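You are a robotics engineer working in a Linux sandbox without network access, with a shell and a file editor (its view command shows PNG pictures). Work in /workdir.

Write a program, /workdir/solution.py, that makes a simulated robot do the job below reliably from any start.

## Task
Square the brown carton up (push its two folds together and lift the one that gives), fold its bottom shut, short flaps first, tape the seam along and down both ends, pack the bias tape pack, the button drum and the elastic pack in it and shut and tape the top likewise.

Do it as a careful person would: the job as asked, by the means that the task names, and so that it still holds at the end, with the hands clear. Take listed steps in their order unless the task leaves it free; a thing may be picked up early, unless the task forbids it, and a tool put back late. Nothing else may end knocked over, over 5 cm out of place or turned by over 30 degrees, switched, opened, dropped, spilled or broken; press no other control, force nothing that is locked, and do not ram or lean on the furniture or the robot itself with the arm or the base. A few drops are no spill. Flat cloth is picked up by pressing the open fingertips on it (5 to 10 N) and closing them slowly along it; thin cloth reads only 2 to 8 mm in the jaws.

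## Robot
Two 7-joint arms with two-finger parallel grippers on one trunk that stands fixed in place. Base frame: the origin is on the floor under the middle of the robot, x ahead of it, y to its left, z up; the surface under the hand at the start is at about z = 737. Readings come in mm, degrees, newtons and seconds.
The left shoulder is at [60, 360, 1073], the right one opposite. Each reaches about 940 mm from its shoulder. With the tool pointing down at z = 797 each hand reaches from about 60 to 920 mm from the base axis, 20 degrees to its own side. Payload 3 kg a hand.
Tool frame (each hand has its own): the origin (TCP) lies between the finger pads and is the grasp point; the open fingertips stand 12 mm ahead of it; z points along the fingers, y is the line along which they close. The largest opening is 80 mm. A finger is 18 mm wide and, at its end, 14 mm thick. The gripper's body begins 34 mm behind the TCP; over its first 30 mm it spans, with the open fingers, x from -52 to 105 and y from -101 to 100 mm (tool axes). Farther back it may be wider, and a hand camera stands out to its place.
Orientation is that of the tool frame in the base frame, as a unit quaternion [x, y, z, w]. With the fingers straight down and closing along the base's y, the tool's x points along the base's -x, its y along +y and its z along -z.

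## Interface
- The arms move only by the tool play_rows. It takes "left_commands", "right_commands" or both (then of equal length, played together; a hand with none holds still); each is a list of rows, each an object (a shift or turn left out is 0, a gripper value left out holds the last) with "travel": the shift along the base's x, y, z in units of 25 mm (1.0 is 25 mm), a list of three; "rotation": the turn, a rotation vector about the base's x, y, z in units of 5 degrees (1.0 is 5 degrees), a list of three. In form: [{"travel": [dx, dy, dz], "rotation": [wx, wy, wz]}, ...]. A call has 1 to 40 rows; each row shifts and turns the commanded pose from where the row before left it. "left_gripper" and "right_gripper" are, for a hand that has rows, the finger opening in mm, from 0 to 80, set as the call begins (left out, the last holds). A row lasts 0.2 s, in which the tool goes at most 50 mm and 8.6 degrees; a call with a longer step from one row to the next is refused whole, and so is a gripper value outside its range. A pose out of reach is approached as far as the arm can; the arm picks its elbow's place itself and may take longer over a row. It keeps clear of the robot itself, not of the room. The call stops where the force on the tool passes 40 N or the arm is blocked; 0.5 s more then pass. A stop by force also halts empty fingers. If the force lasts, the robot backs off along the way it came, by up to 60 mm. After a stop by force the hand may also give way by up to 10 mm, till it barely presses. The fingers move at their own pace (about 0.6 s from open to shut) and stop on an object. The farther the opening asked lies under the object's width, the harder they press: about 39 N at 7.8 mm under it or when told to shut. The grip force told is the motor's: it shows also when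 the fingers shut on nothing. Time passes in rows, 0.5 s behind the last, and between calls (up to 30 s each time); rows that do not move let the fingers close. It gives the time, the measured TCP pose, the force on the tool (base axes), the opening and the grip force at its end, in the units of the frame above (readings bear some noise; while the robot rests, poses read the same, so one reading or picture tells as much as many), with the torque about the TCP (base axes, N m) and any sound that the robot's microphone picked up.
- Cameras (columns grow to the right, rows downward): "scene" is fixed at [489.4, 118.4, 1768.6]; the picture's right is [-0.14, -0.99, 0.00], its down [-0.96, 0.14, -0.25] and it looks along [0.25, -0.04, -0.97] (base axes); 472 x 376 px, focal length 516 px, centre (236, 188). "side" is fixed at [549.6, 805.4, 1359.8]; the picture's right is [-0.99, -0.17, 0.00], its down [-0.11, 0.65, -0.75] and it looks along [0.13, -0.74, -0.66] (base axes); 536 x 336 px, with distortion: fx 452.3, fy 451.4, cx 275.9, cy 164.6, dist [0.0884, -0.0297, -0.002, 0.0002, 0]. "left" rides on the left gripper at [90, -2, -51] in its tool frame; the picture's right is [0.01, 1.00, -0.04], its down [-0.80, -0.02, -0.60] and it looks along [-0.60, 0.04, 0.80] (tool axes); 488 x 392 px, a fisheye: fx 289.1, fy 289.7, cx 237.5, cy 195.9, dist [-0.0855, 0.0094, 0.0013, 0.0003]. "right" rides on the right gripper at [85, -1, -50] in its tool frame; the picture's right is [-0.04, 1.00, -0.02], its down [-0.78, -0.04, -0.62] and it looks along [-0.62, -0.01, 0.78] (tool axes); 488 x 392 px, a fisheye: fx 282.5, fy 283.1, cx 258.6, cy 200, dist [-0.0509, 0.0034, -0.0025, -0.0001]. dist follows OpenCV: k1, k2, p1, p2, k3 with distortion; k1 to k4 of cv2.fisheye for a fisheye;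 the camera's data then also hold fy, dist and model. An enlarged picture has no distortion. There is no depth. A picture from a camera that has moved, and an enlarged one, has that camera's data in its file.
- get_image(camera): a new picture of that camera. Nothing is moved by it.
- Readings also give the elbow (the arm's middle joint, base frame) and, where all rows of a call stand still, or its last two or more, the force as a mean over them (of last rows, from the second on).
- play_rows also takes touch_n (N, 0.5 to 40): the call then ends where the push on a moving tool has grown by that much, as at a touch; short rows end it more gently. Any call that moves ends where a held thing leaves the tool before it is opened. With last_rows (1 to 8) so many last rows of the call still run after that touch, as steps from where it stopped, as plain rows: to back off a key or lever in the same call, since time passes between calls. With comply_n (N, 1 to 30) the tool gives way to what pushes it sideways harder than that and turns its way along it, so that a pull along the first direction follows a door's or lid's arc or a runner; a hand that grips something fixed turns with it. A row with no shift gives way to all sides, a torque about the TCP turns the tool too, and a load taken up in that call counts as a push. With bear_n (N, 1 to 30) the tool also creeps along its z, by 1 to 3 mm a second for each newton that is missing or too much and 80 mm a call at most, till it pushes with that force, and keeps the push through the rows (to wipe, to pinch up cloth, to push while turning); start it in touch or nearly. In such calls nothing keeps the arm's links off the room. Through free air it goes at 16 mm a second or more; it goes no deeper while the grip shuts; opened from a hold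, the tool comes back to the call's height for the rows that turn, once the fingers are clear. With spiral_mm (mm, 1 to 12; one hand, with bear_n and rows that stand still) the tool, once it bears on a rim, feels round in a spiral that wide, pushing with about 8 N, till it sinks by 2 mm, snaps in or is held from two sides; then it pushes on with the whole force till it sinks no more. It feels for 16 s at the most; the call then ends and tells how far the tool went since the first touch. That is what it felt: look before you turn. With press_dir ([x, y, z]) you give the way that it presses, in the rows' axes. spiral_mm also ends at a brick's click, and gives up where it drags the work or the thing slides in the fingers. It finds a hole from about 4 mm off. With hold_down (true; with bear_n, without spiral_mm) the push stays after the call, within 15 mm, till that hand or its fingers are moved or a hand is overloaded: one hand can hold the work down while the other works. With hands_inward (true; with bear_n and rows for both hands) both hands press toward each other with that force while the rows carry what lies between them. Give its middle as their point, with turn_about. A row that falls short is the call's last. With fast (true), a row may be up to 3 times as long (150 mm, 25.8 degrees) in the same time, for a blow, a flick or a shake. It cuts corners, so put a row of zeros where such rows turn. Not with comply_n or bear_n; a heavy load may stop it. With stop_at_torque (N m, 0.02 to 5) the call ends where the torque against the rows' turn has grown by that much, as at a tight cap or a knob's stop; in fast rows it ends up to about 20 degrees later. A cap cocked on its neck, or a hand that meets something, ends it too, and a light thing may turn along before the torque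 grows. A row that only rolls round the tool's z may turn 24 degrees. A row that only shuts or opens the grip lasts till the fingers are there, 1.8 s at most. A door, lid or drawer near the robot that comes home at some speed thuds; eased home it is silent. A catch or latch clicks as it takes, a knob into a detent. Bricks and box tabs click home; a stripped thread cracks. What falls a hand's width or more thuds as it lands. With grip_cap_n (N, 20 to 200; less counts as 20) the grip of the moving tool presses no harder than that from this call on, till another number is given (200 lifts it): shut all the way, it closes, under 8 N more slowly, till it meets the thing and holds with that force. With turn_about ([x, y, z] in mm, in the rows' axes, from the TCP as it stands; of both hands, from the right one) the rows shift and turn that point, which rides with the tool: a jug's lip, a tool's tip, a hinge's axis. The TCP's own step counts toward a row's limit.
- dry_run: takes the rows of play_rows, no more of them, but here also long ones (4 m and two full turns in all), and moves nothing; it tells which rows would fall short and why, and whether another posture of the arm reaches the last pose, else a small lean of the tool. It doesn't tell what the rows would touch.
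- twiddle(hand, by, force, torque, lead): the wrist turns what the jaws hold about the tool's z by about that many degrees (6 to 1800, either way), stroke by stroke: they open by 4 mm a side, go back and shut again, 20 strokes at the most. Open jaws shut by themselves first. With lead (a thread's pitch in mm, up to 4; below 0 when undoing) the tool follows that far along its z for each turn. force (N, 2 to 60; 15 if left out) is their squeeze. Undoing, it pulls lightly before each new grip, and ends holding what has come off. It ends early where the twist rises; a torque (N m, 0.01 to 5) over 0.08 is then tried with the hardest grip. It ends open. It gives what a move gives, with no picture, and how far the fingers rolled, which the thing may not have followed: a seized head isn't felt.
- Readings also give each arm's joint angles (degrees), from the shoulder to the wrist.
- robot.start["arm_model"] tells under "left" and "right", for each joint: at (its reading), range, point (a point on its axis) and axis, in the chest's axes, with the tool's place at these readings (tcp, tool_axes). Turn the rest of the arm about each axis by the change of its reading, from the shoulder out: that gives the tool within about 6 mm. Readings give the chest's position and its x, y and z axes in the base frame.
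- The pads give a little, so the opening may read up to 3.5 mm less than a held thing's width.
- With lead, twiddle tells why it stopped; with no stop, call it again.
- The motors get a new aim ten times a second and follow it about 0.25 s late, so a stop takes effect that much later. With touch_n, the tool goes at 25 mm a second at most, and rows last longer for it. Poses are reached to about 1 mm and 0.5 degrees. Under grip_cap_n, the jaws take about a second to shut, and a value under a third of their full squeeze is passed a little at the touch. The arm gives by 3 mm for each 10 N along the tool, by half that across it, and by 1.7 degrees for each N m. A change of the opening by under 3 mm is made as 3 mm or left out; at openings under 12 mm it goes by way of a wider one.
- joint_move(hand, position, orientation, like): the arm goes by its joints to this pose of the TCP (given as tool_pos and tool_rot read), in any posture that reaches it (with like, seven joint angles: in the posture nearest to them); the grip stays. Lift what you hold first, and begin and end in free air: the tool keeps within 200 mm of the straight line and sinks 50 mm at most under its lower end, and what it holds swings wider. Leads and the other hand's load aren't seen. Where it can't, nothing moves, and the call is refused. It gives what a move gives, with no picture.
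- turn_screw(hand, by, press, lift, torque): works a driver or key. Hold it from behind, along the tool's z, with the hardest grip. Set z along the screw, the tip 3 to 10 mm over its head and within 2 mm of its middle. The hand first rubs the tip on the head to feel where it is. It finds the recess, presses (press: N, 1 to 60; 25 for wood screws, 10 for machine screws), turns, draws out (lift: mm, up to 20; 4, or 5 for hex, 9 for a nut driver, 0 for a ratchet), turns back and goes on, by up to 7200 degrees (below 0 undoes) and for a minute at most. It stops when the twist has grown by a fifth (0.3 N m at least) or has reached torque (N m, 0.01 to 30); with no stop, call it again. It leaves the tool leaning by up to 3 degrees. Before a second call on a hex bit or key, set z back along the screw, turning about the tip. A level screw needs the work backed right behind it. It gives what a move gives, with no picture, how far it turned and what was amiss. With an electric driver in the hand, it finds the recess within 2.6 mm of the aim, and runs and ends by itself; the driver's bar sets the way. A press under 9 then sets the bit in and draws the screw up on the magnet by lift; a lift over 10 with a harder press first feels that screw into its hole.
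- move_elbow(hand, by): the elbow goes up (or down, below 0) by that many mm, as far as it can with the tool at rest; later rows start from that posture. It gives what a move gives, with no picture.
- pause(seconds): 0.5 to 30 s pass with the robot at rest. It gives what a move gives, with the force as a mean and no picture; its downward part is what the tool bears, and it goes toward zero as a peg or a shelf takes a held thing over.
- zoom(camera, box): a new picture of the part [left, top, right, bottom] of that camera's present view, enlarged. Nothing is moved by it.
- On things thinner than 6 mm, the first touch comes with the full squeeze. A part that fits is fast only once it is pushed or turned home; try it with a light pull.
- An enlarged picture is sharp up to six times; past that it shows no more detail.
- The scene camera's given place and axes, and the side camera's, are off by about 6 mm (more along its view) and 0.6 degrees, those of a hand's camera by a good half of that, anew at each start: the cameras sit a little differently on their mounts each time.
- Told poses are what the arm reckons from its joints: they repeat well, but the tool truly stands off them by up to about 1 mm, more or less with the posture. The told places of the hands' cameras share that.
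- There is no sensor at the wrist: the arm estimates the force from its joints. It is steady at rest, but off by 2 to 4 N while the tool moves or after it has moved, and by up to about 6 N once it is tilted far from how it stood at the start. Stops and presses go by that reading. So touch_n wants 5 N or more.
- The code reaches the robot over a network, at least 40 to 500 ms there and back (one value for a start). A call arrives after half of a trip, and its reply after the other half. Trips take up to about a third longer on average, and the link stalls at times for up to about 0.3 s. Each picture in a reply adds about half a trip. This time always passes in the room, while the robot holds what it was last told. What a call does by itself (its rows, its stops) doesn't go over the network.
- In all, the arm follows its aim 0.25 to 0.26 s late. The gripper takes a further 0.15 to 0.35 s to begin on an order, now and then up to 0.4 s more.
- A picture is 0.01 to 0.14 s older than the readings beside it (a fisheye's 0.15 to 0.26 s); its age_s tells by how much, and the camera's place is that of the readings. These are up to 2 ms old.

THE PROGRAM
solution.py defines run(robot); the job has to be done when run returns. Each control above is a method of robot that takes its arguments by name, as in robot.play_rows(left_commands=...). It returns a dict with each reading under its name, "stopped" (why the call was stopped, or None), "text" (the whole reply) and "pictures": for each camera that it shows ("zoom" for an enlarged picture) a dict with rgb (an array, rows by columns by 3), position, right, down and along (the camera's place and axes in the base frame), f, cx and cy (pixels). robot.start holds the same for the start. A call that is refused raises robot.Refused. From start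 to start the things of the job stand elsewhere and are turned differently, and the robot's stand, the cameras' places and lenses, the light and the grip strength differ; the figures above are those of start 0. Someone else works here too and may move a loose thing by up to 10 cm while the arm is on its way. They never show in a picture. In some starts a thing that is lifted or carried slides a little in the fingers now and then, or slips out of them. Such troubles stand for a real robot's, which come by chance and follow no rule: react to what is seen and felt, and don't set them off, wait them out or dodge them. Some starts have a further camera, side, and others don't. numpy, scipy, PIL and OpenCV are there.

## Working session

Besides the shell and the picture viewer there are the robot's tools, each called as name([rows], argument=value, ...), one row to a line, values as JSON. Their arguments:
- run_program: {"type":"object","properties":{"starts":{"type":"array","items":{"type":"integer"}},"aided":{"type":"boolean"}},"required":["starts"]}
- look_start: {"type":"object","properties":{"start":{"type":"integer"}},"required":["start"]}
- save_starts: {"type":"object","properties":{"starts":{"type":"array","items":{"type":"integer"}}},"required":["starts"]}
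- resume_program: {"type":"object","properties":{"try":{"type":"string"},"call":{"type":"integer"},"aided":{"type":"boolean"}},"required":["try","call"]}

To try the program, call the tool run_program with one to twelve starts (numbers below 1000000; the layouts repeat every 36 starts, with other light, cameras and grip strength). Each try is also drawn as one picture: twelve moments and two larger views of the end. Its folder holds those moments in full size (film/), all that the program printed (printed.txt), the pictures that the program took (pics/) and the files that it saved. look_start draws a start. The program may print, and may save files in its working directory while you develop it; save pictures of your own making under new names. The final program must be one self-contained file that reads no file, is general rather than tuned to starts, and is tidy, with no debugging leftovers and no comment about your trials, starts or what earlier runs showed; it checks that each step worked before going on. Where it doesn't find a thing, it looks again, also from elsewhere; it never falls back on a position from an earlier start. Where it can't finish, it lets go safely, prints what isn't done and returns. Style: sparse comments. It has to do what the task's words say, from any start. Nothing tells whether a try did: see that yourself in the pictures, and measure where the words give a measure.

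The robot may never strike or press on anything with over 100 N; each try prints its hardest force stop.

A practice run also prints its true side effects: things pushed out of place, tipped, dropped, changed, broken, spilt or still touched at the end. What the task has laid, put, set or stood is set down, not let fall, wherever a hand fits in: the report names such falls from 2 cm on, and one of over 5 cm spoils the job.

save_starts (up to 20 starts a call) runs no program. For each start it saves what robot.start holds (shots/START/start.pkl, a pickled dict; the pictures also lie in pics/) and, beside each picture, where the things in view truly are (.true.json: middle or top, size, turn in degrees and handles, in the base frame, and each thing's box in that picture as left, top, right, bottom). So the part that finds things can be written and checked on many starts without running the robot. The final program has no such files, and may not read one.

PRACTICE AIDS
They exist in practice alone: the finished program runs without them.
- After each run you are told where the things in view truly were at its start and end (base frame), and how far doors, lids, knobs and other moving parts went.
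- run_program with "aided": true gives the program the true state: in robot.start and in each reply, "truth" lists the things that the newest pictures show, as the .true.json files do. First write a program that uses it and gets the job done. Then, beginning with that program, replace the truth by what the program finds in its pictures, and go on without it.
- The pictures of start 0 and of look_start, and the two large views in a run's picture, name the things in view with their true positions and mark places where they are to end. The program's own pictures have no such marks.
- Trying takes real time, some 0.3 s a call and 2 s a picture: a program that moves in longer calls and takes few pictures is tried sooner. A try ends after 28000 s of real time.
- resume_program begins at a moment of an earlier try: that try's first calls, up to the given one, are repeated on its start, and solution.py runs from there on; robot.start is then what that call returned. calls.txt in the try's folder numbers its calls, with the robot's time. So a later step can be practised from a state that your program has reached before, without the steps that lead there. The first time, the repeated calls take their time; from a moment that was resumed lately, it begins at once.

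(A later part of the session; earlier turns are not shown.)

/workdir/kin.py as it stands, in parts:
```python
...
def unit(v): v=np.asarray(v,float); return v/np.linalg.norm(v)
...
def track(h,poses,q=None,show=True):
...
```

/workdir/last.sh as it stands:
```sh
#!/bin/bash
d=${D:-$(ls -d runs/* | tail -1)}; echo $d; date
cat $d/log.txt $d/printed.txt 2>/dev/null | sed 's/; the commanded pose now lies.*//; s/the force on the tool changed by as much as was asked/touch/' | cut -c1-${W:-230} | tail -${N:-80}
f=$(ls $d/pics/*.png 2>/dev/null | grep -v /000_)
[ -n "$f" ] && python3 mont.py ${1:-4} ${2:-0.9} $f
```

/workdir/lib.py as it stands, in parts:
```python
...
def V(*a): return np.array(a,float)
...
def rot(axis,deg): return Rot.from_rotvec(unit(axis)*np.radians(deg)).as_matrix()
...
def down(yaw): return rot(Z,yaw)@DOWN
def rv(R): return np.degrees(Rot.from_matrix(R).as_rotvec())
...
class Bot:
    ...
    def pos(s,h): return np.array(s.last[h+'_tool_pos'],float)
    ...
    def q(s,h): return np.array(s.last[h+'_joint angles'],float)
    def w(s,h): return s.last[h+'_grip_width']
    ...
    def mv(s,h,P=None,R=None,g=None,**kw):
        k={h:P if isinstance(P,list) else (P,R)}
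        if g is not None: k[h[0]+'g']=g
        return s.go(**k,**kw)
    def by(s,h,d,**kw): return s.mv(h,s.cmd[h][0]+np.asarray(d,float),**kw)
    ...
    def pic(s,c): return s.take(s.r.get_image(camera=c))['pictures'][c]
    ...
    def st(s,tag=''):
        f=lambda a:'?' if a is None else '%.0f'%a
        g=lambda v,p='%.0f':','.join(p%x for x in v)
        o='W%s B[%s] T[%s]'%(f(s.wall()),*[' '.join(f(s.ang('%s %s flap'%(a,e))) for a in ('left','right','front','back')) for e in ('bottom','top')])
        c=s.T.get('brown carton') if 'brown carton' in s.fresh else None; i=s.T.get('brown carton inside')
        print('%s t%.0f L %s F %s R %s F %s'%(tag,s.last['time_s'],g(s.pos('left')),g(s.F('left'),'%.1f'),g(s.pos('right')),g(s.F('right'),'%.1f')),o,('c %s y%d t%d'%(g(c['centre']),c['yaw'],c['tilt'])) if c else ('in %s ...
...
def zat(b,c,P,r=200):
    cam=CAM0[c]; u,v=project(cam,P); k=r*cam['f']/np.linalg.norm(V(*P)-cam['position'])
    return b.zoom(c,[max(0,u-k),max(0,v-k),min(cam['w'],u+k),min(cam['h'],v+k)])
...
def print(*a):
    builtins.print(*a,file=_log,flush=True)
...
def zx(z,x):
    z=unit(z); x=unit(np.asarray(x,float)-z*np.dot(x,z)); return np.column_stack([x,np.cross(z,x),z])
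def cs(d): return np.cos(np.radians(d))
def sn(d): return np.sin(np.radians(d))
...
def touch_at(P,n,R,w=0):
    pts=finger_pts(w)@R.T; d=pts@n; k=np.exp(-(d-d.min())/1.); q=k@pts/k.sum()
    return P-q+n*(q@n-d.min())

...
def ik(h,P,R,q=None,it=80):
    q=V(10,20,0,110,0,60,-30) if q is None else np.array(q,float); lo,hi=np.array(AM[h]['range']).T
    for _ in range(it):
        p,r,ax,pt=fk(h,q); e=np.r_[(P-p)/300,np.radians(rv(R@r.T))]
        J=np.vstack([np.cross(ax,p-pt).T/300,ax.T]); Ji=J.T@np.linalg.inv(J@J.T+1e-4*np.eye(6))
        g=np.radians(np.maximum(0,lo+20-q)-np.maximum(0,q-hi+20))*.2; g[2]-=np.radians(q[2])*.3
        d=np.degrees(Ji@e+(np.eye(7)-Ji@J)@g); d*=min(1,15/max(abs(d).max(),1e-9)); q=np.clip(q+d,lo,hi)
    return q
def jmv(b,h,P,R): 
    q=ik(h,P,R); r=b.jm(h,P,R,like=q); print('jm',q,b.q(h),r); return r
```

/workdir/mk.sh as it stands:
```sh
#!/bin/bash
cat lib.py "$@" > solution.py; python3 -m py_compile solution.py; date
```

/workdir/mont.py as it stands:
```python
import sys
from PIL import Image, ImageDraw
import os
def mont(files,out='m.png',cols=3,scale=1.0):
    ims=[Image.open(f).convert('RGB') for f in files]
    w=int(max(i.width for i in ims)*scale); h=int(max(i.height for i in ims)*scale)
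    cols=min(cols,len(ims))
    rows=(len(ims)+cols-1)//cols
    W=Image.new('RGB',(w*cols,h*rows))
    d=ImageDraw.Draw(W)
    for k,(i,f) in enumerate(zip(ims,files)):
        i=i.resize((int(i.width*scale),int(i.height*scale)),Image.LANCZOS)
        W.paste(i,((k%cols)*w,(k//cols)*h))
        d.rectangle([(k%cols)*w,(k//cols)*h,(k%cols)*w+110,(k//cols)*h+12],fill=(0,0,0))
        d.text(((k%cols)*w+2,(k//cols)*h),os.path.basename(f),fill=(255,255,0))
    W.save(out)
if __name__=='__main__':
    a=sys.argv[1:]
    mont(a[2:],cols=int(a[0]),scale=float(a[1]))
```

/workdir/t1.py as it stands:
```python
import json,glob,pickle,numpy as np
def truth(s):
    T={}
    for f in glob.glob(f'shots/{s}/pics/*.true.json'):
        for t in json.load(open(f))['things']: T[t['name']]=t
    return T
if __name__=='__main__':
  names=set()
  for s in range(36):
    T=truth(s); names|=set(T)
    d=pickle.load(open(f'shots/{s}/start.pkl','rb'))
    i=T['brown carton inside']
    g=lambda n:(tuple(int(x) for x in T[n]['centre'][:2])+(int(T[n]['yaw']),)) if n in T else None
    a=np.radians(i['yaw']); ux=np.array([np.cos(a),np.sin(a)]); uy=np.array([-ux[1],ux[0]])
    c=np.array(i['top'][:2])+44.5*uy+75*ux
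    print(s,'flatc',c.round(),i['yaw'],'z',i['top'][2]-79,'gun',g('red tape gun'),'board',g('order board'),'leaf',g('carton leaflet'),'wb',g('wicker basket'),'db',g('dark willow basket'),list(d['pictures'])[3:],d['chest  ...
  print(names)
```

resume_program(try="015_start0", call=82, aided=true)

```text
start 0: the program crashed; ended at 111 s after 2 calls; force stops 0; side effects: post carton left bottom is still touched; post carton right bottom is still touched; picture: runs/016_start0/film.png
truly, at the start (base frame, mm): brown carton middle [676.0, 270.0, 739.0], turned -92.0 degrees; bias tape pack middle [707.0, -217.0, 765.0], turned -46.0 degrees; brown carton inside top [631.0, 272.0, 816.0], turned -92.0 degrees; button drum middle [677.0, -121.0, 766.0], turned -99.0 degrees; elastic pack middle [766.0, -140.0, 764.0], turned 176.0 degrees; brown carton left bottom flap middle [592.0, 309.0, 745.0], turned to 0.0 degrees (shut 90.0, open 0.0); brown carton front bottom flap middle [587.0, 274.0, 739.0], turned to 0.0 degrees (shut 90.0, open 0.0); brown carton left wall middle [677.0, 305.0, 745.0], turned to 2.0 degrees (shut 90.0, open 0.0); brown carton back bottom flap middle [581.0, 124.0, 748.0], turned to 0.0 degrees (shut 90.0, open 0.0); brown carton right bottom flap middle [583.0, 89.0, 741.0], turned to -0.0 degrees (shut 90.0, open 0.0); brown carton back wall middle [669.0, 120.0, 748.0], turned to 178.0 degrees (shut 90.0, open 0.0); brown carton left top flap middle [762.0, 301.0, 745.0], turned to 0.0 degrees (shut 90.0, open 0.0); brown carton front top flap middle [765.0, 266.0, 739.0], turned to 0.0 degrees (shut 90.0, open 0.0); order board middle [725.0, -175.0, 743.0], turned -99.0 degrees; brown carton right wall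 middle [668.0, 85.0, 741.0], turned to 2.0 degrees (shut 90.0, open 0.0); small yellow t-shirt middle [645.0, -415.0, 790.0], its own corners (two of the hem, then the upper outer ends) [[634.0, -493.0, 760.0], [640.0, -421.0, 760.0], [752.0, -387.0, 760.0], [559.0, -453.0, 760.0]], the middle of its top edge [685.0, -337.0, 764.0], 20% lying open
truly, at the end (base frame, mm): brown carton middle [424.0, 126.0, 864.0], turned -90.0 degrees; bias tape pack middle [712.0, -230.0, 765.0], turned -41.0 degrees; button drum middle [674.0, -138.0, 766.0], turned -94.0 degrees; elastic pack middle [764.0, -150.0, 764.0], turned -179.0 degrees; brown carton front bottom flap middle [424.0, 126.0, 952.0], turned to 0.0 degrees (shut 90.0, open 0.0); brown carton right bottom flap middle [502.0, 51.0, 910.0], turned to 90.1 degrees (shut 90.0, open 0.0); brown carton left bottom flap middle [501.0, 198.0, 910.0], turned to 90.2 degrees (shut 90.0, open 0.0); brown carton back bottom flap middle [578.0, 123.0, 952.0], turned to 0.0 degrees (shut 90.0, open 0.0); brown carton back wall middle [578.0, 123.0, 864.0], turned to 91.1 degrees (shut 90.0, open 0.0); brown carton right wall middle [501.0, 13.0, 864.0], turned to 88.9 degrees (shut 90.0, open 0.0); brown carton left wall middle [501.0, 237.0, 864.0], turned to 88.9 degrees (shut 90.0, open 0.0); brown carton front top flap middle [424.0, 126.0, 775.0], turned to 0.1 degrees (shut 90.0, open 0.0); brown carton back top flap middle [577.0, 123.0, 775.0], turned to 0.9 degrees (shut 90.0, open 0.0); brown carton left top flap middle [501.0, 237.0, 779.0], turned to -0.0 degrees (shut 90.0, open 0.0); order board middle [726.0, -188.0, 743.0], turned -94.0 degrees
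truly, parts that move: brown carton left bottom flap turns from 90 (shut) to 0 (open) degrees: 0 at the start, 0 to 91.6 on the way, 90.2 at the end; brown carton front bottom flap turns from 90 (shut) to 0 (open) degrees: 0 at the start, 0 to 0 on the way, 0 at the end; brown carton left wall turns from 90 (shut) to 0 (open) degrees: 2 at the start, 2 to 89.7 on the way, 88.9 at the end; brown carton back bottom flap turns from 90 (shut) to 0 (open) degrees: 0 at the start, 0 to 0 on the way, 0 at the end; brown carton right bottom flap turns from 90 (shut) to 0 (open) degrees: -0 at the start, -0 to 94.8 on the way, 90.1 at the end; brown carton back wall turns from 90 (shut) to 0 (open) degrees: 178 at the start, 90.3 to 178 on the way, 91.1 at the end; brown carton left top flap turns from 90 (shut) to 0 (open) degrees: 0 at the start, 0 to 0 on the way, -0 at the end; brown carton front top flap turns from 90 (shut) to 0 (open) degrees: 0 at the start, 0 to 0.4 on the way, 0.1 at the end
Traceback (most recent call last):
  File "solution.py", line 165, in run
    b.mv('left',B(-230,0,130)); jmv(b,'left',B(-230,170,130),RF); b.mv('left',*long(1,0,66,RF,-40,60))
                                ~~~^^^^^^^^^^^^^^^^^^^^^^^^^^^^^
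  File "solution.py", line 153, in jmv
    q=ik(h,P,R); r=b.jm(h,P,R,like=q); print('jm',q,b.q(h),r); return r
                   ~~~~^^^^^^^^^^^^^^
  File "solution.py", line 75, in jm
    r=s.take(s.r.joint_move(hand=h,position=[float(x) for x in P],orientation=Rot.from_matrix(R).as_quat().tolist(),**k)); s.sync([h]); return r['stopped']
             ~~~~~~~~~~~~~~^^^^^^^^^^^^^^^^^^^^^^^^^^^^^^^^^^^^^^^^^^^^^^^^^^^^^^^^^^^^^^^^^^^^^^^^^^^^^^^^^^^^^^^^^^^^^
Refused: it found no way there; nothing moved
```

```bash
cd /workdir && ./last.sh 4 0.8
```

```text
runs/016_start0
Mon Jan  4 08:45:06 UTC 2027
Traceback (most recent call last):
  File "solution.py", line 165, in run
    b.mv('left',B(-230,0,130)); jmv(b,'left',B(-230,170,130),RF); b.mv('left',*long(1,0,66,RF,-40,60))
                                ~~~^^^^^^^^^^^^^^^^^^^^^^^^^^^^^
  File "solution.py", line 153, in jmv
    q=ik(h,P,R); r=b.jm(h,P,R,like=q); print('jm',q,b.q(h),r); return r
                   ~~~~^^^^^^^^^^^^^^
  File "solution.py", line 75, in jm
    r=s.take(s.r.joint_move(hand=h,position=[float(x) for x in P],orientation=Rot.from_matrix(R).as_quat().tolist(),**k)); s.sync([h]); return r['stopped']
             ~~~~~~~~~~~~~~^^^^^^^^^^^^^^^^^^^^^^^^^^^^^^^^^^^^^^^^^^^^^^^^^^^^^^^^^^^^^^^^^^^^^^^^^^^^^^^^^^^^^^^^^^^^^
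Refused: it found no way there; nothing moved
```

View /workdir/m.png

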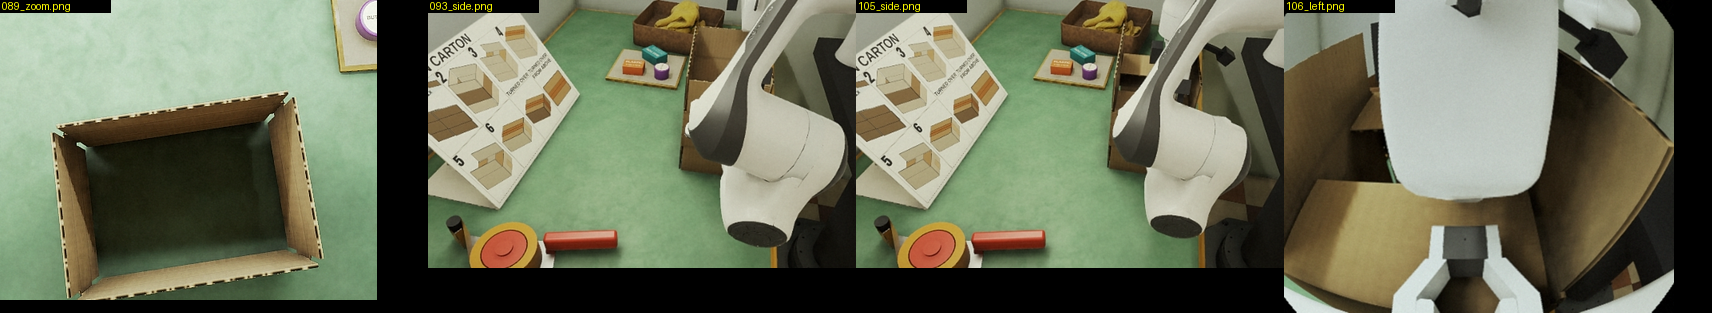

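```bash
cd /workdir && cat runs/016_start0/q.txt; cat > exp/e13.py <<'EOF'
def run(robot):
    b=Bot(robot); D=[]
    def go(h,P,R,tag):
        p,r=b.cmd[h]; w=rv(R@r.T); n=int(max(np.linalg.norm(P-p)/80,np.linalg.norm(w)/16))+1
        d=robot.dry_run(**{h+'_commands':[{'travel':((P-p)/25).tolist(),'rotation':(w/5).tolist()}]}); print(tag,'DRY',d['text'],[k for k in d if k not in('text','pictures','stopped')])
        for k in range(1,n+1):
            q0=b.q(h)
            try: b.mv(h,p+(P-p)*k/n,Rot.from_rotvec(np.radians(w)*k/n).as_matrix()@r)
            except RuntimeError: break
            D.append((h,q0.tolist(),b.q(h).tolist())); print('  ',b.pos(h).round(),b.q(h).round(),b.last[h+'_elbow'])
    RF=zx(-Z*cs(65)-X*sn(65),Z); RL=zx(-Y,Z)
    h='left'
    go(h,V(480,300,950),RL,'RL')
    for i in range(2): b.mv(h,still=15); print('still',b.q(h))
    go(h,V(520,350,1020),down(0),'down')
    for i in range(2): b.mv(h,still=15); print('still',b.q(h))
    go(h,V(640,300,1000),RF,'RF')
    go(h,V(400,350,1020),down(0),'down')
    for P,R in ((V(671,355,1040),RF),(V(620,355,1000),RF),(V(480,300,950),RL),(V(620,355,1000),RF),(V(520,350,1020),down(0))):
        try: t=b.last['time_s']; jmv(b,h,P,R); print(b.last['time_s']-t,b.last['text'][:200])
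        except Exception as e: print(P,ik(h,P,R),e)
    json.dump(D,open('D.json','w'))
EOF
./mk.sh exp/e13.py
```

```text
109.4 [464. 291. 950.] [-134.  -41.  112.  139.   88.  130.   16.] [463. 121. 924.] [ 42.  24.   9. 109.  -5.  48.  53.]
110.6 [ 502.  355. 1040.] [-138.  -37.  104.  130.   84.  135.   28.] [463. 121. 924.] [ 42.  24.   9. 109.  -5.  48.  53.]
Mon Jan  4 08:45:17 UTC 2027
```

run_program(starts=[0], aided=true)

```text
start 0: the program ran to its end; ended at 59 s after 38 calls; force stops 0; side effects: none; picture: runs/017_start0/film.png
truly, at the start (base frame, mm): brown carton middle [676.0, 270.0, 739.0], turned -92.0 degrees; bias tape pack middle [707.0, -217.0, 765.0], turned -46.0 degrees; brown carton inside top [631.0, 272.0, 816.0], turned -92.0 degrees; button drum middle [677.0, -121.0, 766.0], turned -99.0 degrees; elastic pack middle [766.0, -140.0, 764.0], turned 176.0 degrees; brown carton left bottom flap middle [592.0, 309.0, 745.0], turned to 0.0 degrees (shut 90.0, open 0.0); brown carton front bottom flap middle [587.0, 274.0, 739.0], turned to 0.0 degrees (shut 90.0, open 0.0); brown carton left wall middle [677.0, 305.0, 745.0], turned to 2.0 degrees (shut 90.0, open 0.0); brown carton back bottom flap middle [581.0, 124.0, 748.0], turned to 0.0 degrees (shut 90.0, open 0.0); brown carton right bottom flap middle [583.0, 89.0, 741.0], turned to -0.0 degrees (shut 90.0, open 0.0); brown carton back wall middle [669.0, 120.0, 748.0], turned to 178.0 degrees (shut 90.0, open 0.0); brown carton left top flap middle [762.0, 301.0, 745.0], turned to 0.0 degrees (shut 90.0, open 0.0); brown carton front top flap middle [765.0, 266.0, 739.0], turned to 0.0 degrees (shut 90.0, open 0.0); order board middle [725.0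, -175.0, 743.0], turned -99.0 degrees; brown carton right wall middle [668.0, 85.0, 741.0], turned to 2.0 degrees (shut 90.0, open 0.0); small yellow t-shirt middle [645.0, -415.0, 790.0], its own corners (two of the hem, then the upper outer ends) [[634.0, -493.0, 760.0], [640.0, -421.0, 760.0], [752.0, -387.0, 760.0], [559.0, -453.0, 760.0]], the middle of its top edge [685.0, -337.0, 764.0], 20% lying open
truly, at the end (base frame, mm): brown carton middle [676.0, 270.0, 739.0], turned -92.0 degrees; bias tape pack middle [707.0, -217.0, 765.0], turned -46.0 degrees; brown carton inside top [631.0, 272.0, 816.0], turned -92.0 degrees; button drum middle [677.0, -121.0, 766.0], turned -99.0 degrees; elastic pack middle [766.0, -140.0, 764.0], turned 176.0 degrees; brown carton left bottom flap middle [592.0, 309.0, 745.0], turned to 0.0 degrees (shut 90.0, open 0.0); brown carton front bottom flap middle [587.0, 274.0, 739.0], turned to 0.0 degrees (shut 90.0, open 0.0); brown carton left wall middle [677.0, 305.0, 745.0], turned to 2.0 degrees (shut 90.0, open 0.0); brown carton back bottom flap middle [581.0, 124.0, 748.0], turned to 0.0 degrees (shut 90.0, open 0.0); brown carton left top flap middle [762.0, 301.0, 745.0], turned to 0.0 degrees (shut 90.0, open 0.0); brown carton front top flap middle [765.0, 266.0, 739.0], turned to 0.0 degrees (shut 90.0, open 0.0); brown carton back wall middle [669.0, 120.0, 748.0], turned to 178.0 degrees (shut 90.0, open 0.0); brown carton right bottom flap middle [583.0, 89.0, 741.0], turned to -0.0 degrees (shut 90.0, open 0.0); order board middle [725.0, -175.0, 743.0], turned -99.0 degrees; small yellow t-shirt middle [645.0, -415.0, 790.0], its own corners (two of the hem, then the upper outer ends) [[634.0, -493.0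, 760.0], [640.0, -421.0, 760.0], [752.0, -387.0, 760.0], [559.0, -453.0, 760.0]], the middle of its top edge [685.0, -337.0, 764.0], 20% lying open; brown carton right wall middle [668.0, 85.0, 741.0], turned to 2.0 degrees (shut 90.0, open 0.0)
truly, parts that move: brown carton left bottom flap turns from 90 (shut) to 0 (open) degrees: 0 at the start, 0 to 0 on the way, 0 at the end; brown carton front bottom flap turns from 90 (shut) to 0 (open) degrees: 0 at the start, 0 to 0 on the way, 0 at the end; brown carton left wall turns from 90 (shut) to 0 (open) degrees: 2 at the start, 2 to 2 on the way, 2 at the end; brown carton back bottom flap turns from 90 (shut) to 0 (open) degrees: 0 at the start, 0 to 0 on the way, 0 at the end; brown carton right bottom flap turns from 90 (shut) to 0 (open) degrees: -0 at the start, -0 to -0 on the way, -0 at the end; brown carton back wall turns from 90 (shut) to 0 (open) degrees: 178 at the start, 178 to 178 on the way, 178 at the end; brown carton left top flap turns from 90 (shut) to 0 (open) degrees: 0 at the start, 0 to 0 on the way, 0 at the end; brown carton front top flap turns from 90 (shut) to 0 (open) degrees: 0 at the start, 0 to 0 on the way, 0 at the end
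```

```bash
cd /workdir && ./last.sh 4 0.8
```

```text
runs/017_start0
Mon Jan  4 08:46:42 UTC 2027
RL DRY every row is in reach ['every row is in reach', 'truth']
   [ 511.  301. 1023.] [  2.  -9.   2. 135.  11.  62.   6.] [94.0, 356.1, 1398.0]
   [ 506.  301. 1013.] [  1.  -4.  -1. 132.  21.  69.   8.] [118.0, 359.9, 1393.9]
   [ 502.  301. 1003.] [ -1.  -0.  -3. 130.  30.  76.   9.] [140.1, 366.0, 1389.0]
   [498. 302. 992.] [ -3.   4.  -5. 129.  39.  82.  11.] [164.0, 372.8, 1381.9]
   [493. 301. 982.] [ -5.   8.  -7. 129.  47.  88.  13.] [184.0, 381.1, 1373.9]
   [488. 301. 972.] [ -8.  12.  -8. 131.  56.  93.  16.] [201.9, 391.0, 1366.1]
   [485. 301. 962.] [-10.  15.  -8. 133.  64.  97.  19.] [217.9, 401.1, 1356.0]
   [479. 300. 951.] [-12.  19.  -9. 137.  72. 101.  22.] [231.0, 410.0, 1347.0]
still [-12.4  18.6  -8.7 137.   72.1 100.8  22.3]
still [-12.4  18.6  -8.7 137.   72.1 100.8  22.3]
down DRY every row is in reach ['every row is in reach', 'truth']
   [485. 307. 959.] [-11.  16.  -9. 133.  63.  97.  19.] [220.0, 403.0, 1355.0]
   [490. 313. 968.] [ -9.  13.  -8. 130.  54.  94.  15.] [208.2, 395.0, 1362.1]
   [495. 319. 977.] [ -6.  10.  -8. 128.  46.  89.  12.] [190.9, 386.0, 1371.1]
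   [500. 326. 986.] [ -4.   6.  -7. 128.  37.  83.   9.] [172.1, 378.1, 1378.9]
   [505. 331. 995.] [ -2.   2.  -5. 128.  28.  77.   6.] [150.8, 370.9, 1386.0]
   [ 510.  338. 1004.] [ -1.  -3.  -3. 131.  19.  69.   4.] [125.9, 366.0, 1392.9]
   [ 514.  343. 1012.] [  0.  -7.  -2. 135.  10.  61.   2.] [103.0, 362.1, 1397.0]
   [ 520.  350. 1022.] [  1. -11.   1. 139.   0.  52.   1.] [79.1, 358.9, 1399.1]
still [  0.7 -11.2   0.6 139.1   0.3  52.4   1.1]
still [  0.7 -11.2   0.6 139.1   0.3  52.4   1.1]
RF DRY left hand would fall short: row 1 (row 1: the arm is stretched; short by 9.0 mm and 4.0 degrees; no clear posture reaches the last pose from here; it does with the tool turned by [0.0, -30.0, 0.0] degrees about the base axe
   [ 544.  340. 1017.] [  1.   0.   1. 124.   1.  69.   2.] [143.0, 357.0, 1388.9]
   [ 567.  330. 1014.] [  2.  12.   1. 108.   1.  85.   3.] [209.1, 354.0, 1364.0]
   [ 592.  320. 1008.] [  2.  26.   2.  90.   2. 102.   4.] [272.9, 349.9, 1321.0]
   [ 615.  310. 1005.] [  2.  43.   2.  66.   3. 123.   5.] [334.9, 345.1, 1249.1]
   >> left hand out of reach, approached as far as the arm can: row 2 (row 2: the arm is stretched; short by 9.0 mm and 4.0 degrees)
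q [  2.8  65.5   2.9  29.4   4.  145.7   7.5] [ 18.9  -7.7   5.7 126.8   0.9  60.8  24.2]
down DRY every row is in reach ['every row is in reach', 'truth']
   [ 573.  315. 1008.] [ -2.  28.   6.  88.   1. 109.   6.] [282.0, 357.2, 1313.0]
   [ 517.  325. 1012.] [ -3.   7.   6. 116.   1.  88.   4.] [181.8, 355.9, 1375.9]
   [ 458.  338. 1016.] [ -3. -13.   6. 139.   2.  69.   1.] [70.1, 352.1, 1399.0]
   [ 400.  350. 1020.] [ -3. -34.   4. 159.   3.  55.  -1.] [-49.1, 349.1, 1381.0]
[ 671.  355. 1040.] [  0.2  63.2   0.1  30.6   0.4 151.    0.6] it found no way there; nothing moved
jm [  0.3  62.3  -0.   36.8   0.5 145.9   0.6] [  0.2  64.7   0.6  32.5   0.2 147.8   1.1] None
4.600000000000001 time_s: 47.2
left_tool_pos: [621.5, 354.0, 999.8]
left_tool_rot: [-0.001, 0.843, 0.002, -0.538]
left_wrist_force: [0.8, -3.1, -1.6]
left_ft_torque: [0.29, 0.29, -0.43]
left_grip_width: 80.1
left_gripp
jm [-20.9  18.5  -0.  137.   70.9  98.5  23. ] [-19.4  18.6  -1.5 137.   71.1  98.9  22.8] None
4.5 time_s: 51.7
left_tool_pos: [479.7, 300.2, 949.9]
left_tool_rot: [0.499, -0.5, 0.5, 0.5]
left_wrist_force: [5.0, -1.0, 2.2]
left_ft_torque: [0.14, -0.06, -0.65]
left_grip_width: 80.1
left_gripper_forc
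jm [  0.3  62.3  -0.   36.8   0.5 145.9   0.6] [  0.5  62.1  -0.3  37.3   0.8 145.6   0.7] None
3.5999999999999943 time_s: 55.3
left_tool_pos: [619.7, 354.6, 999.9]
left_tool_rot: [-0.002, 0.843, 0.0, -0.537]
left_wrist_force: [1.4, -3.5, -1.8]
left_ft_torque: [0.26, 0.36, -0.4]
left_grip_width: 80.1
left_gripper_
jm [  1.2 -11.3  -0.  139.4  -0.   51.9   1.2] [  1.5 -11.3  -0.3 139.3   0.1  52.    1.1] None
3.700000000000003 time_s: 59.0
left_tool_pos: [520.1, 349.7, 1020.4]
left_tool_rot: [0.001, 1.0, -0.001, 0.0]
left_wrist_force: [1.4, 1.0, -0.6]
left_ft_torque: [0.01, 0.1, -0.07]
left_grip_width: 80.1
left_gripper_for
```

```bash
cd /workdir && python3 - <<'EOF'
s=open('lib.py').read()
s=s.replace("def jmv(b,h,P,R): \n    q=ik(h,P,R);","def jmv(b,h,P,R,q7=-30): \n    q=ik(h,P,R,V(10,20,0,110,0,60,q7));")
open('lib.py','w').write(s)
EOF
cat > exp/e12.py <<'EOF'
def run(robot):
    b=Bot(robot); c=V(501,125,910); u=-Y; v=X
    def B(a,bb,w): return c+u*a+v*bb+Z*w
    def long(s,a,r,R,at,off=0,w=0):
        inn=-s*v; d=Z*cs(a)+inn*sn(a); n=-inn*cs(a)+Z*sn(a)
        return touch_at(B(at,s*77,4)+d*r+n*(2+off),n,R,w),R
    RF=zx(-Z*cs(40)-v*sn(40),X)
    b.mv('left',B(-300,0,130)); jmv(b,'left',B(-300,120,130),RF,-150); b.mv('left',*long(1,0,66,RF,-55,30))
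    b.mv('left',*long(1,0,64,RF,-55,8),step=15); b.st('far'); b.pic('side'); b.pic('left')
    for a in (15,30,45,60,75,90):
        b.mv('left',*long(1,a,np.interp(a,[0,90],[62,54]),RF,-55),step=8); b.st(a)
    b.by('left',-2*Z,step=4); b.st('press'); b.pic('side'); b.pic('left')
    b.mv('right',B(0,-38,125),step=20); b.st('right up')
    b.mv('right',B(150,-38,175))
    b.mv('left',[long(1,a,56,RF,-55,3) for a in (75,60,45,30,10)],step=12); b.st('rel')
    b.mv('left',B(-300,120,130)); b.pic('side'); zat(b,'scene',c,160); b.st('free')
    P=V(*b.T['brown carton front bottom flap']['pivot'])+Z*62; yaw=b.T['brown carton']['yaw']
    b.mv('right',P+Z*80,down(yaw+180),g=40); b.mv('right',P,step=15); b.mv('right',g=0,still=4,grip_cap_n=20); b.st('grip'); print(b.w('right'))
    b.mv('right',[(c+rot(Z,a)@(P-c)+Z*0,down(yaw+180+a)) for a in (30,60,90)]); b.st('yawed'); b.pic('side')
    b.mv('right',g=40,still=4); b.by('right',Z*60); b.by('right',Z*40-Y*150);  zat(b,'scene',c,160); b.st('free')
    for t in b.T.values():
        if 'brown' in t['name']: print({k:v for k,v in t.items() if k in('name','centre','axis','pivot','now')})
EOF
./mk.sh exp/e12.py
```

```text
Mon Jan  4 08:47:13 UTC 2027
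```

resume_program(try="015_start0", call=82, aided=true)

```text
start 0: the program crashed; ended at 129 s after 16 calls; force stops 0; side effects: post carton left bottom is still touched; post carton back bottom is still touched; post carton right bottom is still touched; post carton front bottom is still touched; picture: runs/018_start0/film.png
truly, at the start (base frame, mm): brown carton middle [676.0, 270.0, 739.0], turned -92.0 degrees; bias tape pack middle [707.0, -217.0, 765.0], turned -46.0 degrees; brown carton inside top [631.0, 272.0, 816.0], turned -92.0 degrees; button drum middle [677.0, -121.0, 766.0], turned -99.0 degrees; elastic pack middle [766.0, -140.0, 764.0], turned 176.0 degrees; brown carton left bottom flap middle [592.0, 309.0, 745.0], turned to 0.0 degrees (shut 90.0, open 0.0); brown carton front bottom flap middle [587.0, 274.0, 739.0], turned to 0.0 degrees (shut 90.0, open 0.0); brown carton left wall middle [677.0, 305.0, 745.0], turned to 2.0 degrees (shut 90.0, open 0.0); brown carton back bottom flap middle [581.0, 124.0, 748.0], turned to 0.0 degrees (shut 90.0, open 0.0); brown carton right bottom flap middle [583.0, 89.0, 741.0], turned to -0.0 degrees (shut 90.0, open 0.0); brown carton back wall middle [669.0, 120.0, 748.0], turned to 178.0 degrees (shut 90.0, open 0.0); brown carton left top flap middle [762.0, 301.0, 745.0], turned to 0.0 degrees (shut 90.0, open 0.0); brown carton front top flap middle [765.0, 266.0, 739.0], turned to 0.0 degrees (shut 90.0, open 0.0); order board middle [725.0, -175.0, 743.0], turned -99.0 degrees; brown carton right wall middle [668.0, 85.0, 741.0], turned to 2.0 degrees (shut 90.0, open 0.0); small yellow t-shirt middle [645.0, -415.0, 790.0], its own corners (two of the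 hem, then the upper outer ends) [[634.0, -493.0, 760.0], [640.0, -421.0, 760.0], [752.0, -387.0, 760.0], [559.0, -453.0, 760.0]], the middle of its top edge [685.0, -337.0, 764.0], 20% lying open
truly, at the end (base frame, mm): brown carton middle [382.0, 100.0, 863.0], turned -72.0 degrees; bias tape pack middle [712.0, -230.0, 765.0], turned -41.0 degrees; brown carton inside top [455.0, 124.0, 908.0], turned -72.0 degrees; button drum middle [674.0, -138.0, 766.0], turned -94.0 degrees; elastic pack middle [764.0, -150.0, 764.0], turned -179.0 degrees; brown carton back bottom flap middle [521.0, 140.0, 951.0], turned to 13.1 degrees (shut 90.0, open 0.0); brown carton right bottom flap middle [481.0, 52.0, 910.0], turned to 90.5 degrees (shut 90.0, open 0.0); brown carton left bottom flap middle [431.0, 191.0, 910.0], turned to 90.4 degrees (shut 90.0, open 0.0); brown carton front bottom flap middle [389.0, 102.0, 952.0], turned to 10.4 degrees (shut 90.0, open 0.0); brown carton back wall middle [530.0, 142.0, 863.0], turned to 92.6 degrees (shut 90.0, open 0.0); brown carton left wall middle [421.0, 227.0, 863.0], turned to 87.4 degrees (shut 90.0, open 0.0); brown carton back top flap middle [532.0, 143.0, 775.0], turned to -3.9 degrees (shut 90.0, open 0.0); brown carton left top flap middle [421.0, 227.0, 779.0], turned to -0.0 degrees (shut 90.0, open 0.0); order board middle [726.0, -188.0, 743.0], turned -94.0 degrees
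truly, parts that move: brown carton left bottom flap turns from 90 (shut) to 0 (open) degrees: 0 at the start, 0 to 90.7 on the way, 90.4 at the end; brown carton front bottom flap turns from 90 (shut) to 0 (open) degrees: 0 at the start, 0 to 10.4 on the way, 10.4 at the end; brown carton left wall turns from 90 (shut) to 0 (open) degrees: 2 at the start, 2 to 88.9 on the way, 87.4 at the end; brown carton back bottom flap turns from 90 (shut) to 0 (open) degrees: 0 at the start, 0 to 20.5 on the way, 13.1 at the end; brown carton right bottom flap turns from 90 (shut) to 0 (open) degrees: -0 at the start, -0 to 90.6 on the way, 90.5 at the end; brown carton back wall turns from 90 (shut) to 0 (open) degrees: 178 at the start, 91.1 to 178 on the way, 92.6 at the end; brown carton left top flap turns from 90 (shut) to 0 (open) degrees: 0 at the start, 0 to 0 on the way, -0 at the end; brown carton front top flap turns from 90 (shut) to 0 (open) degrees: 0 at the start, 0 to 5.5 on the way, 4.7 at the end
Traceback (most recent call last):
  File "solution.py", line 166, in run
    b.mv('right',B(0,-38,125),step=20); b.st('right up')
    ~~~~^^^^^^^^^^^^^^^^^^^^^^^^^^^^^^
  File "solution.py", line 71, in mv
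    return s.go(**k,**kw)
           ~~~~^^^^^^^^^^
  File "solution.py", line 63, in go
    s.sync(paths); print('q',s.q('left'),s.q('right')); raise RuntimeError('reach')
                                                        ^^^^^^^^^^^^^^^^^^^^^^^^^^^
RuntimeError: reach
```

```bash
cd /workdir && cat > last.sh <<'EOF'
#!/bin/bash
d=${D:-$(ls -d runs/* | tail -1)}; echo $d; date
cat $d/log.txt 2>/dev/null | sed 's/; the commanded pose now lies.*//; s/the force on the tool changed by as much as was asked/touch/; s/(the readings are from after.*//' | cut -c1-${W:-230} | tail -${N:-80}
tail -1 $d/calls.txt
f=$(ls $d/pics/*.png 2>/dev/null | grep -v /000_ | tail -${P:-12})
[ -n "$f" ] && python3 mont.py ${1:-4} ${2:-0.9} $f
EOF
./last.sh 4 0.8
```

```text
runs/018_start0
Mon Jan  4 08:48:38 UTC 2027
jm [  -5.2   32.4   -0.    75.7   -3.6  111.8 -185.3] [  -6.3   32.3    1.4   75.8   -3.9  111.7 -184.8] None
far t120 L 602,181,982 F 2.6,-2.0,-1.9 R 463,121,924 F 0.5,-0.9,3.8 W89 B[90 90 0 0] T[-0 0 0 1] c 424,126,864 y-90 t90
15 t121 L 581,181,978 F 6.2,-1.1,0.1 R 462,121,924 F -2.5,-1.1,3.8 W89 B[91 90 0 12] T[-0 0 1 1] c 423,126,864 y-90 t90
30 t122 L 567,181,972 F 7.5,-0.6,1.0 R 461,121,924 F -3.6,-1.5,4.5 W87 B[90 90 0 12] T[-0 0 2 1] c 413,122,864 y-84 t90
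45 t123 L 554,182,964 F 6.9,-2.1,2.2 R 461,121,924 F -4.4,-2.1,4.7 W87 B[91 90 0 17] T[-0 0 3 -0] c 406,118,864 y-81 t90
60 t124 L 535,182,962 F 8.7,-0.7,4.2 R 461,121,924 F -3.4,-2.1,3.4 W87 B[90 90 0 20] T[-0 0 5 -1] c 394,109,863 y-76 t90
75 t126 L 532,183,951 F 14.3,2.2,6.0 R 460,121,924 F -8.7,-5.2,4.9 W87 B[91 91 3 20] T[-0 0 6 -2] c 389,106,863 y-75 t90
90 t127 L 530,183,934 F 13.7,2.4,3.0 R 460,121,924 F -7.1,-4.8,4.1 W87 B[90 90 10 14] T[-0 0 5 -4] c 382,100,863 y-72 t90
press t128 L 530,183,934 F 12.3,1.2,7.2 R 460,122,924 F -6.4,-3.5,4.0 W87 B[90 90 10 13] T[-0 0 5 -4] c 382,100,863 y-72 t90
   >> right hand out of reach, approached as far as the arm can: row 1 (row 1: the arm would meet the other arm; short by 17.0 mm and 0.0 degrees)
q [ -15.6   29.9   36.3  104.    -2.6   88.8 -156.1] [ 42.1  23.3   8.8 109.8  -5.2  46.9  53.2]
98 129.0 s play_rows
```

View /workdir/m.png

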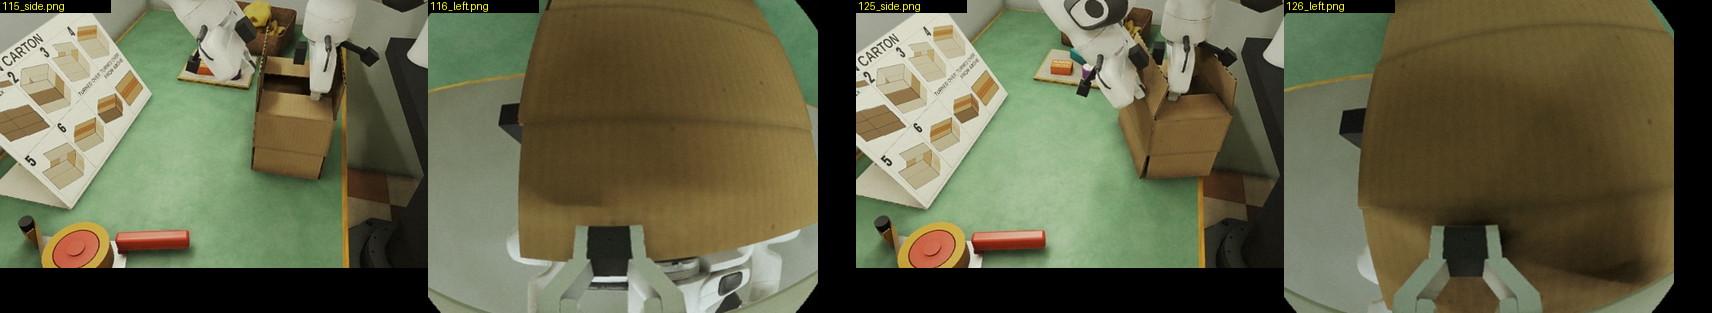

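```bash
cd /workdir && cat > k3.py <<'EOF'
from kin import *
ROLLER=V(-183,-32.5,4)
def gunR(phi,gz):
    gz=unit(gz); f=np.cross(Z,gz); p=np.radians(phi)
    gx=f*np.cos(p)-Z*np.sin(p); gy=np.cross(gz,gx)
    return np.column_stack([-gx,gy,-gz])
def gp(P,phi,gz):
    R=gunR(phi,gz); return (P-R@ROLLER,R)
if __name__=='__main__':
  gz=X; t=-Y
  for c in (V(470,200,0),V(470,280,0),V(340,200,0)):
    print(c)
    for top in (916,):
      C0=c+Z*top
      ps=[(V(600,400,1000),down(0)),gp(C0-t*126-Z*55,95,gz),gp(C0+Z*12,65,gz),gp(C0+t*126+Z*12,50,gz),gp(C0+t*126-Z*10,40,gz),gp(C0+t*126-Z*60,30,gz),gp(C0+t*126-Z*60,65,gz)]
      q,out=track('left',ps)
EOF
python3 k3.py; python3 t1.py | cut -c1-170 | head -36
```

```text
[470. 200.   0.]
left [ 600.  400. 1000.] q [ -3.   4.  -2. 125.   0.  51.  -4.] err 0 margin 49 j4 wrist [ 512.  393. 1207.] elb [ 162.  367. 1383.]
left [ 474.   374.3 1040.5] q [ -1.  37.  -0.  87.  -2. 146.  -7.] err 0 margin 33 j6 wrist [ 681.  372. 1128.] elb [ 317.  365. 1275.]
left [ 474.   152.1 1107.6] q [ 22.  39. -10.  76.  33. 153.  49.] err 0 margin 26 j6 wrist [ 681.  188. 1188.] elb [ 307.  275. 1269.]
left [ 474.   -18.7 1089.1] q [ 31.  54.  -9.  55.  61. 150.  90.] err 0 margin 29 j6 wrist [ 681.   49. 1146.] elb [ 327.  214. 1190.]
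left [ 474.   -45.3 1048.5] q [ 32.  62.  -9.  48.  64. 149. 101.] err 0 margin 18 j7 wrist [ 681.   23. 1104.] elb [ 334.  201. 1152.]
left [474.  -68.2 975.6] q [ 33.  75.  -8.  34.  67. 147. 114.] err 0 margin 5 j7 wrist [ 681.    3. 1028.] elb [ 341.  194. 1075.]
left [ 474.    26.1 1035.6] q [ 32.  53. -14.  63.  51. 149.  60.] err 0 margin 30 j6 wrist [ 681.   76. 1108.] elb [ 325.  216. 1198.]
[470. 280.   0.]
left [ 600.  400. 1000.] q [ -3.   4.  -2. 125.   0.  51.  -4.] err 0 margin 49 j4 wrist [ 512.  393. 1207.] elb [ 162.  367. 1383.]
left [ 474.   454.3 1040.5] q [ -5.  38.  -3.  85. -13. 145. -17.] err 0 margin 34 j6 wrist [ 681.  435. 1126.] elb [ 319.  385. 1270.]
left [ 474.   232.1 1107.6] q [ 20.  36. -13.  80.  20. 154.  36.] err 0 margin 25 j6 wrist [ 681.  248. 1194.] elb [ 301.  294. 1283.]
left [ 474.    61.3 1089.1] q [ 32.  47. -18.  67.  50. 154.  73.] err 0 margin 25 j6 wrist [ 681.  109. 1163.] elb [ 313.  228. 1232.]
left [ 474.    34.7 1048.5] q [ 35.  52. -18.  64.  52. 151.  83.] err 0 margin 28 j6 wrist [ 681.   82. 1123.] elb [ 320.  213. 1205.]
left [474.   11.8 975.6] q [ 36.  61. -19.  59.  54. 148.  91.] err 0 margin 28 j7 wrist [ 681.   57. 1051.] elb [ 330.  197. 1158.]
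left [ 474.   106.1 1035.6] q [ 30.  47. -16.  74.  38. 149.  46.] err 0 margin 30 j6 wrist [ 681.  138. 1117.] elb [ 318.  237. 1231.]
[340. 200.   0.]
left [ 600.  400. 1000.] q [ -3.   4.  -2. 125.   0.  51.  -4.] err 0 margin 49 j4 wrist [ 512.  393. 1207.] elb [ 162.  367. 1383.]
left [ 344.   374.3 1040.5] q [ -1.  16.  -0. 120.  -2. 133.  -6.] err 0 margin 46 j6 wrist [ 551.  372. 1128.] elb [ 229.  364. 1353.]
left [ 344.   152.1 1107.6] q [ 16.  16.   4. 112.  30. 138.  49.] err 0 margin 41 j6 wrist [ 551.  188. 1188.] elb [ 217.  310. 1355.]
left [ 344.   -18.7 1089.1] q [ 27.  29.   7.  96.  48. 131.  80.] err 0 margin 39 j7 wrist [ 551.   38. 1156.] elb [ 255.  247. 1309.]
left [ 344.   -45.3 1048.5] q [ 30.  35.   7.  93.  48. 128.  89.] err 0 margin 30 j7 wrist [ 551.   10. 1117.] elb [ 270.  226. 1285.]
left [344.  -68.2 975.6] q [ 33.  44.   6.  88.  47. 124.  96.] err 0 margin 23 j7 wrist [ 551.  -17. 1047.] elb [ 289.  200. 1243.]
left [ 344.    26.1 1035.6] q [ 24.  30.   8. 102.  40. 128.  57.] err 0 margin 51 j6 wrist [ 551.   73. 1110.] elb [ 265.  258. 1306.]
0 flatc [673. 195.] -92.0 z 737.0 gun None board (725, -175, -99) leaf None wb None db None ['side'] [-0.0, -0.1, 1073.0]
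1 flatc [602.  68.] -97.0 z 746.0 gun (578, 400, 20) board (614, -286, -92) leaf None wb None db None ['side'] [-0.0, -0.2, 1072.9]
2 flatc [599. 210.] -178.0 z 730.0 gun None board (679, -182, -90) leaf None wb None db (730, -427, 0) ['side'] [0.0, 0.2, 1072.8]
3 flatc [683. 210.] -105.0 z 742.0 gun None board (714, -169, -86) leaf None wb None db None ['side'] [0.1, -0.0, 1073.0]
4 flatc [574. 153.] -94.0 z 735.0 gun (703, 429, 3) board (527, -178, 177) leaf None wb None db None ['side'] [0.2, -0.0, 1073.0]
5 flatc [685. 149.] -74.0 z 740.0 gun (767, 497, 25) board (777, -176, -89) leaf None wb None db None ['side'] [-0.1, 0.0, 1073.0]
6 flatc [641. 131.] -95.0 z 748.0 gun None board (650, -166, -100) leaf None wb None db (679, -433, -11) ['side'] [-0.1, 0.1, 1073.1]
7 flatc [696. 169.] -105.0 z 736.0 gun None board (747, -138, -112) leaf None wb None db (784, -388, -2) ['side'] [-0.1, -0.2, 1073.0]
8 flatc [524. 271.] -173.0 z 735.0 gun (593, 606, -13) board (609, -53, -71) leaf None wb None db None ['side'] [-0.1, -0.1, 1072.9]
9 flatc [637. 103.] -82.0 z 744.0 gun (606, 396, 11) board (635, -209, -167) leaf (918, 193, -89) wb None db None ['side'] [-0.1, 0.1, 1072.8]
10 flatc [586.  39.] -102.0 z 739.0 gun (738, 436, -22) board (566, -271, -91) leaf None wb None db None ['side'] [0.1, 0.1, 1073.2]
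11 flatc [677. 223.] -94.0 z 744.0 gun None board (832, -79, 95) leaf None wb None db (735, -338, 0) ['side'] [0.0, 0.2, 1073.1]
12 flatc [647.  35.] -114.0 z 731.0 gun (772, 321, 8) board None leaf None wb None db None ['side'] [-0.1, -0.1, 1073.0]
13 flatc [586. 148.] -147.0 z 744.0 gun None board (748, -200, 17) leaf None wb None db None ['side'] [0.2, -0.0, 1073.0]
14 flatc [504. 116.] -135.0 z 741.0 gun (619, 475, 0) board (636, -179, 83) leaf (914, 172, -97) wb None db (612, -430, -2) ['side'] [-0.0, 0.1, 1073.0]
15 flatc [559. 274.] -96.0 z 746.0 gun None board (663, -59, -170) leaf None wb None db None ['side'] [0.1, 0.0, 1072.9]
16 flatc [623. 244.] -128.0 z 733.0 gun None board (678, -106, 82) leaf None wb None db None ['side'] [-0.1, 0.0, 1073.3]
17 flatc [529. 243.] 151.0 z 744.0 gun None board (536, -91, 168) leaf None wb None db None ['side'] [0.1, 0.0, 1073.3]
18 flatc [533. 124.] -166.0 z 744.0 gun (697, 437, -7) board (611, -231, -95) leaf None wb None db None ['side'] [-0.1, -0.1, 1073.2]
19 flatc [627. 165.] -118.0 z 741.0 gun (686, 508, 2) board (667, -172, -85) leaf None wb None db None ['side'] [-0.1, 0.1, 1073.0]
20 flatc [655. 283.] -91.0 z 742.0 gun None board None leaf None wb None db None ['side'] [-0.1, -0.2, 1073.1]
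21 flatc [672. 184.] -84.0 z 746.0 gun None board (642, -113, 103) leaf None wb None db None ['side'] [-0.1, 0.1, 1072.9]
22 flatc [678. 160.] -86.0 z 742.0 gun (651, 482, 8) board (735, -190, 89) leaf None wb None db None ['side'] [0.1, 0.1, 1072.9]
23 flatc [687.  61.] -91.0 z 740.0 gun (769, 409, -6) board (755, -229, -100) leaf None wb None db None ['side'] [-0.0, -0.1, 1073.1]
24 flatc [601. 263.] -118.0 z 742.0 gun None board (727, -110, 74) leaf None wb None db (728, -366, -2) ['side'] [0.1, 0.1, 1072.9]
25 flatc [536. -14.] -176.0 z 731.0 gun (655, 319, 0) board (563, -326, -105) leaf None wb None db (563, -575, -13) ['side'] [-0.2, -0.1, 1073.0]
26 flatc [632. 210.] 148.0 z 739.0 gun None board (778, -189, -91) leaf None wb None db None ['side'] [-0.0, -0.1, 1073.2]
27 flatc [658. 193.] -168.0 z 730.0 gun None board (723, -213, -93) leaf None wb None db (694, -464, -7) ['side'] [-0.1, 0.0, 1073.0]
28 flatc [588. 237.] -179.0 z 733.0 gun None board (673, -158, -152) leaf None wb None db None ['side'] [-0.3, -0.2, 1073.0]
29 flatc [558. 208.] -135.0 z 741.0 gun None board (678, -104, -107) leaf None wb None db None ['side'] [0.0, 0.1, 1072.9]
30 flatc [679. 126.] -103.0 z 745.0 gun (803, 425, -3) board (678, -231, -85) leaf None wb None db None ['side'] [0.3, 0.1, 1073.0]
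31 flatc [666. 195.] -158.0 z 749.0 gun None board (718, -119, -135) leaf None wb None db (846, -424, 1) ['side'] [0.1, -0.1, 1073.2]
32 flatc [705. 195.] -70.0 z 740.0 gun (684, 489, 10) board (684, -179, 84) leaf None wb None db None ['side'] [-0.0, 0.0, 1072.9]
33 flatc [653.  38.] -99.0 z 748.0 gun None board (640, -252, -101) leaf None wb None db None ['side'] [0.0, 0.0, 1072.9]
34 flatc [648. 157.] -105.0 z 748.0 gun None board (673, -150, 91) leaf None wb None db None ['side'] [-0.1, -0.1, 1072.9]
35 flatc [523. 150.] -130.0 z 747.0 gun (650, 494, 16) board (629, -143, -161) leaf None wb None db None ['side'] [-0.1, -0.1, 1073.0]
```

```bash
cd /workdir && cat > exp/e12.py <<'EOF'
def run(robot):
    b=Bot(robot); c=V(501,125,910); u=-Y; v=X
    def B(a,bb,w): return c+u*a+v*bb+Z*w
    def long(s,a,r,R,at,off=0,w=0):
        inn=-s*v; d=Z*cs(a)+inn*sn(a); n=-inn*cs(a)+Z*sn(a)
        return touch_at(B(at,s*77,4)+d*r+n*(2+off),n,R,w),R
    def edge(a,at=-93,r=60,off=0):
        d=Z*cs(a)-v*sn(a); return B(at,77,4)+d*r+(v*cs(a)+Z*sn(a))*off,zx(u,d)
    b.mv('left',B(-300,0,130)); jmv(b,'left',B(-260,77,130),edge(0)[1])
    b.mv('left',*edge(0,-150),g=40); b.pic('left'); b.mv('left',*edge(0),step=15); b.mv('left',g=0,still=4); b.st('grip'); print(b.w('left'))
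    for a in (15,30,45,55,65):
        b.mv('left',*edge(a),turn=6); b.st(a)
    b.pic('side'); b.pic('left')
    b.mv('right',B(0,-38,125),step=20); b.st('right up')
    RH=zx(-Z*cs(25)-u*sn(25),u)
    c=V(458,240,910)
    b.mv('left',*edge(65),step=12); b.st('moved'); b.pic('side'); b.pic('scene'); b.st('moved')
    b.mv('right',[(B(60,-130,125),RH),long(-1,0,58,RH,30,12,20)],g=20); b.st('near')
    for a in (15,30,45,60,75,90):
        b.mv('right',*long(-1,a,58,RH,30,0,20),step=8); b.st(a)
    b.by('right',-4*Z,step=4); b.st('press'); b.pic('side')
    b.mv('left',[edge(50),edge(35)]); b.mv('left',g=20,still=4); b.mv('left',*edge(35,-140),step=15); b.st('rel'); b.pic('side'); b.pic('left')
EOF
./mk.sh exp/e12.py
```

```text
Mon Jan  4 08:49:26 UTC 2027
```

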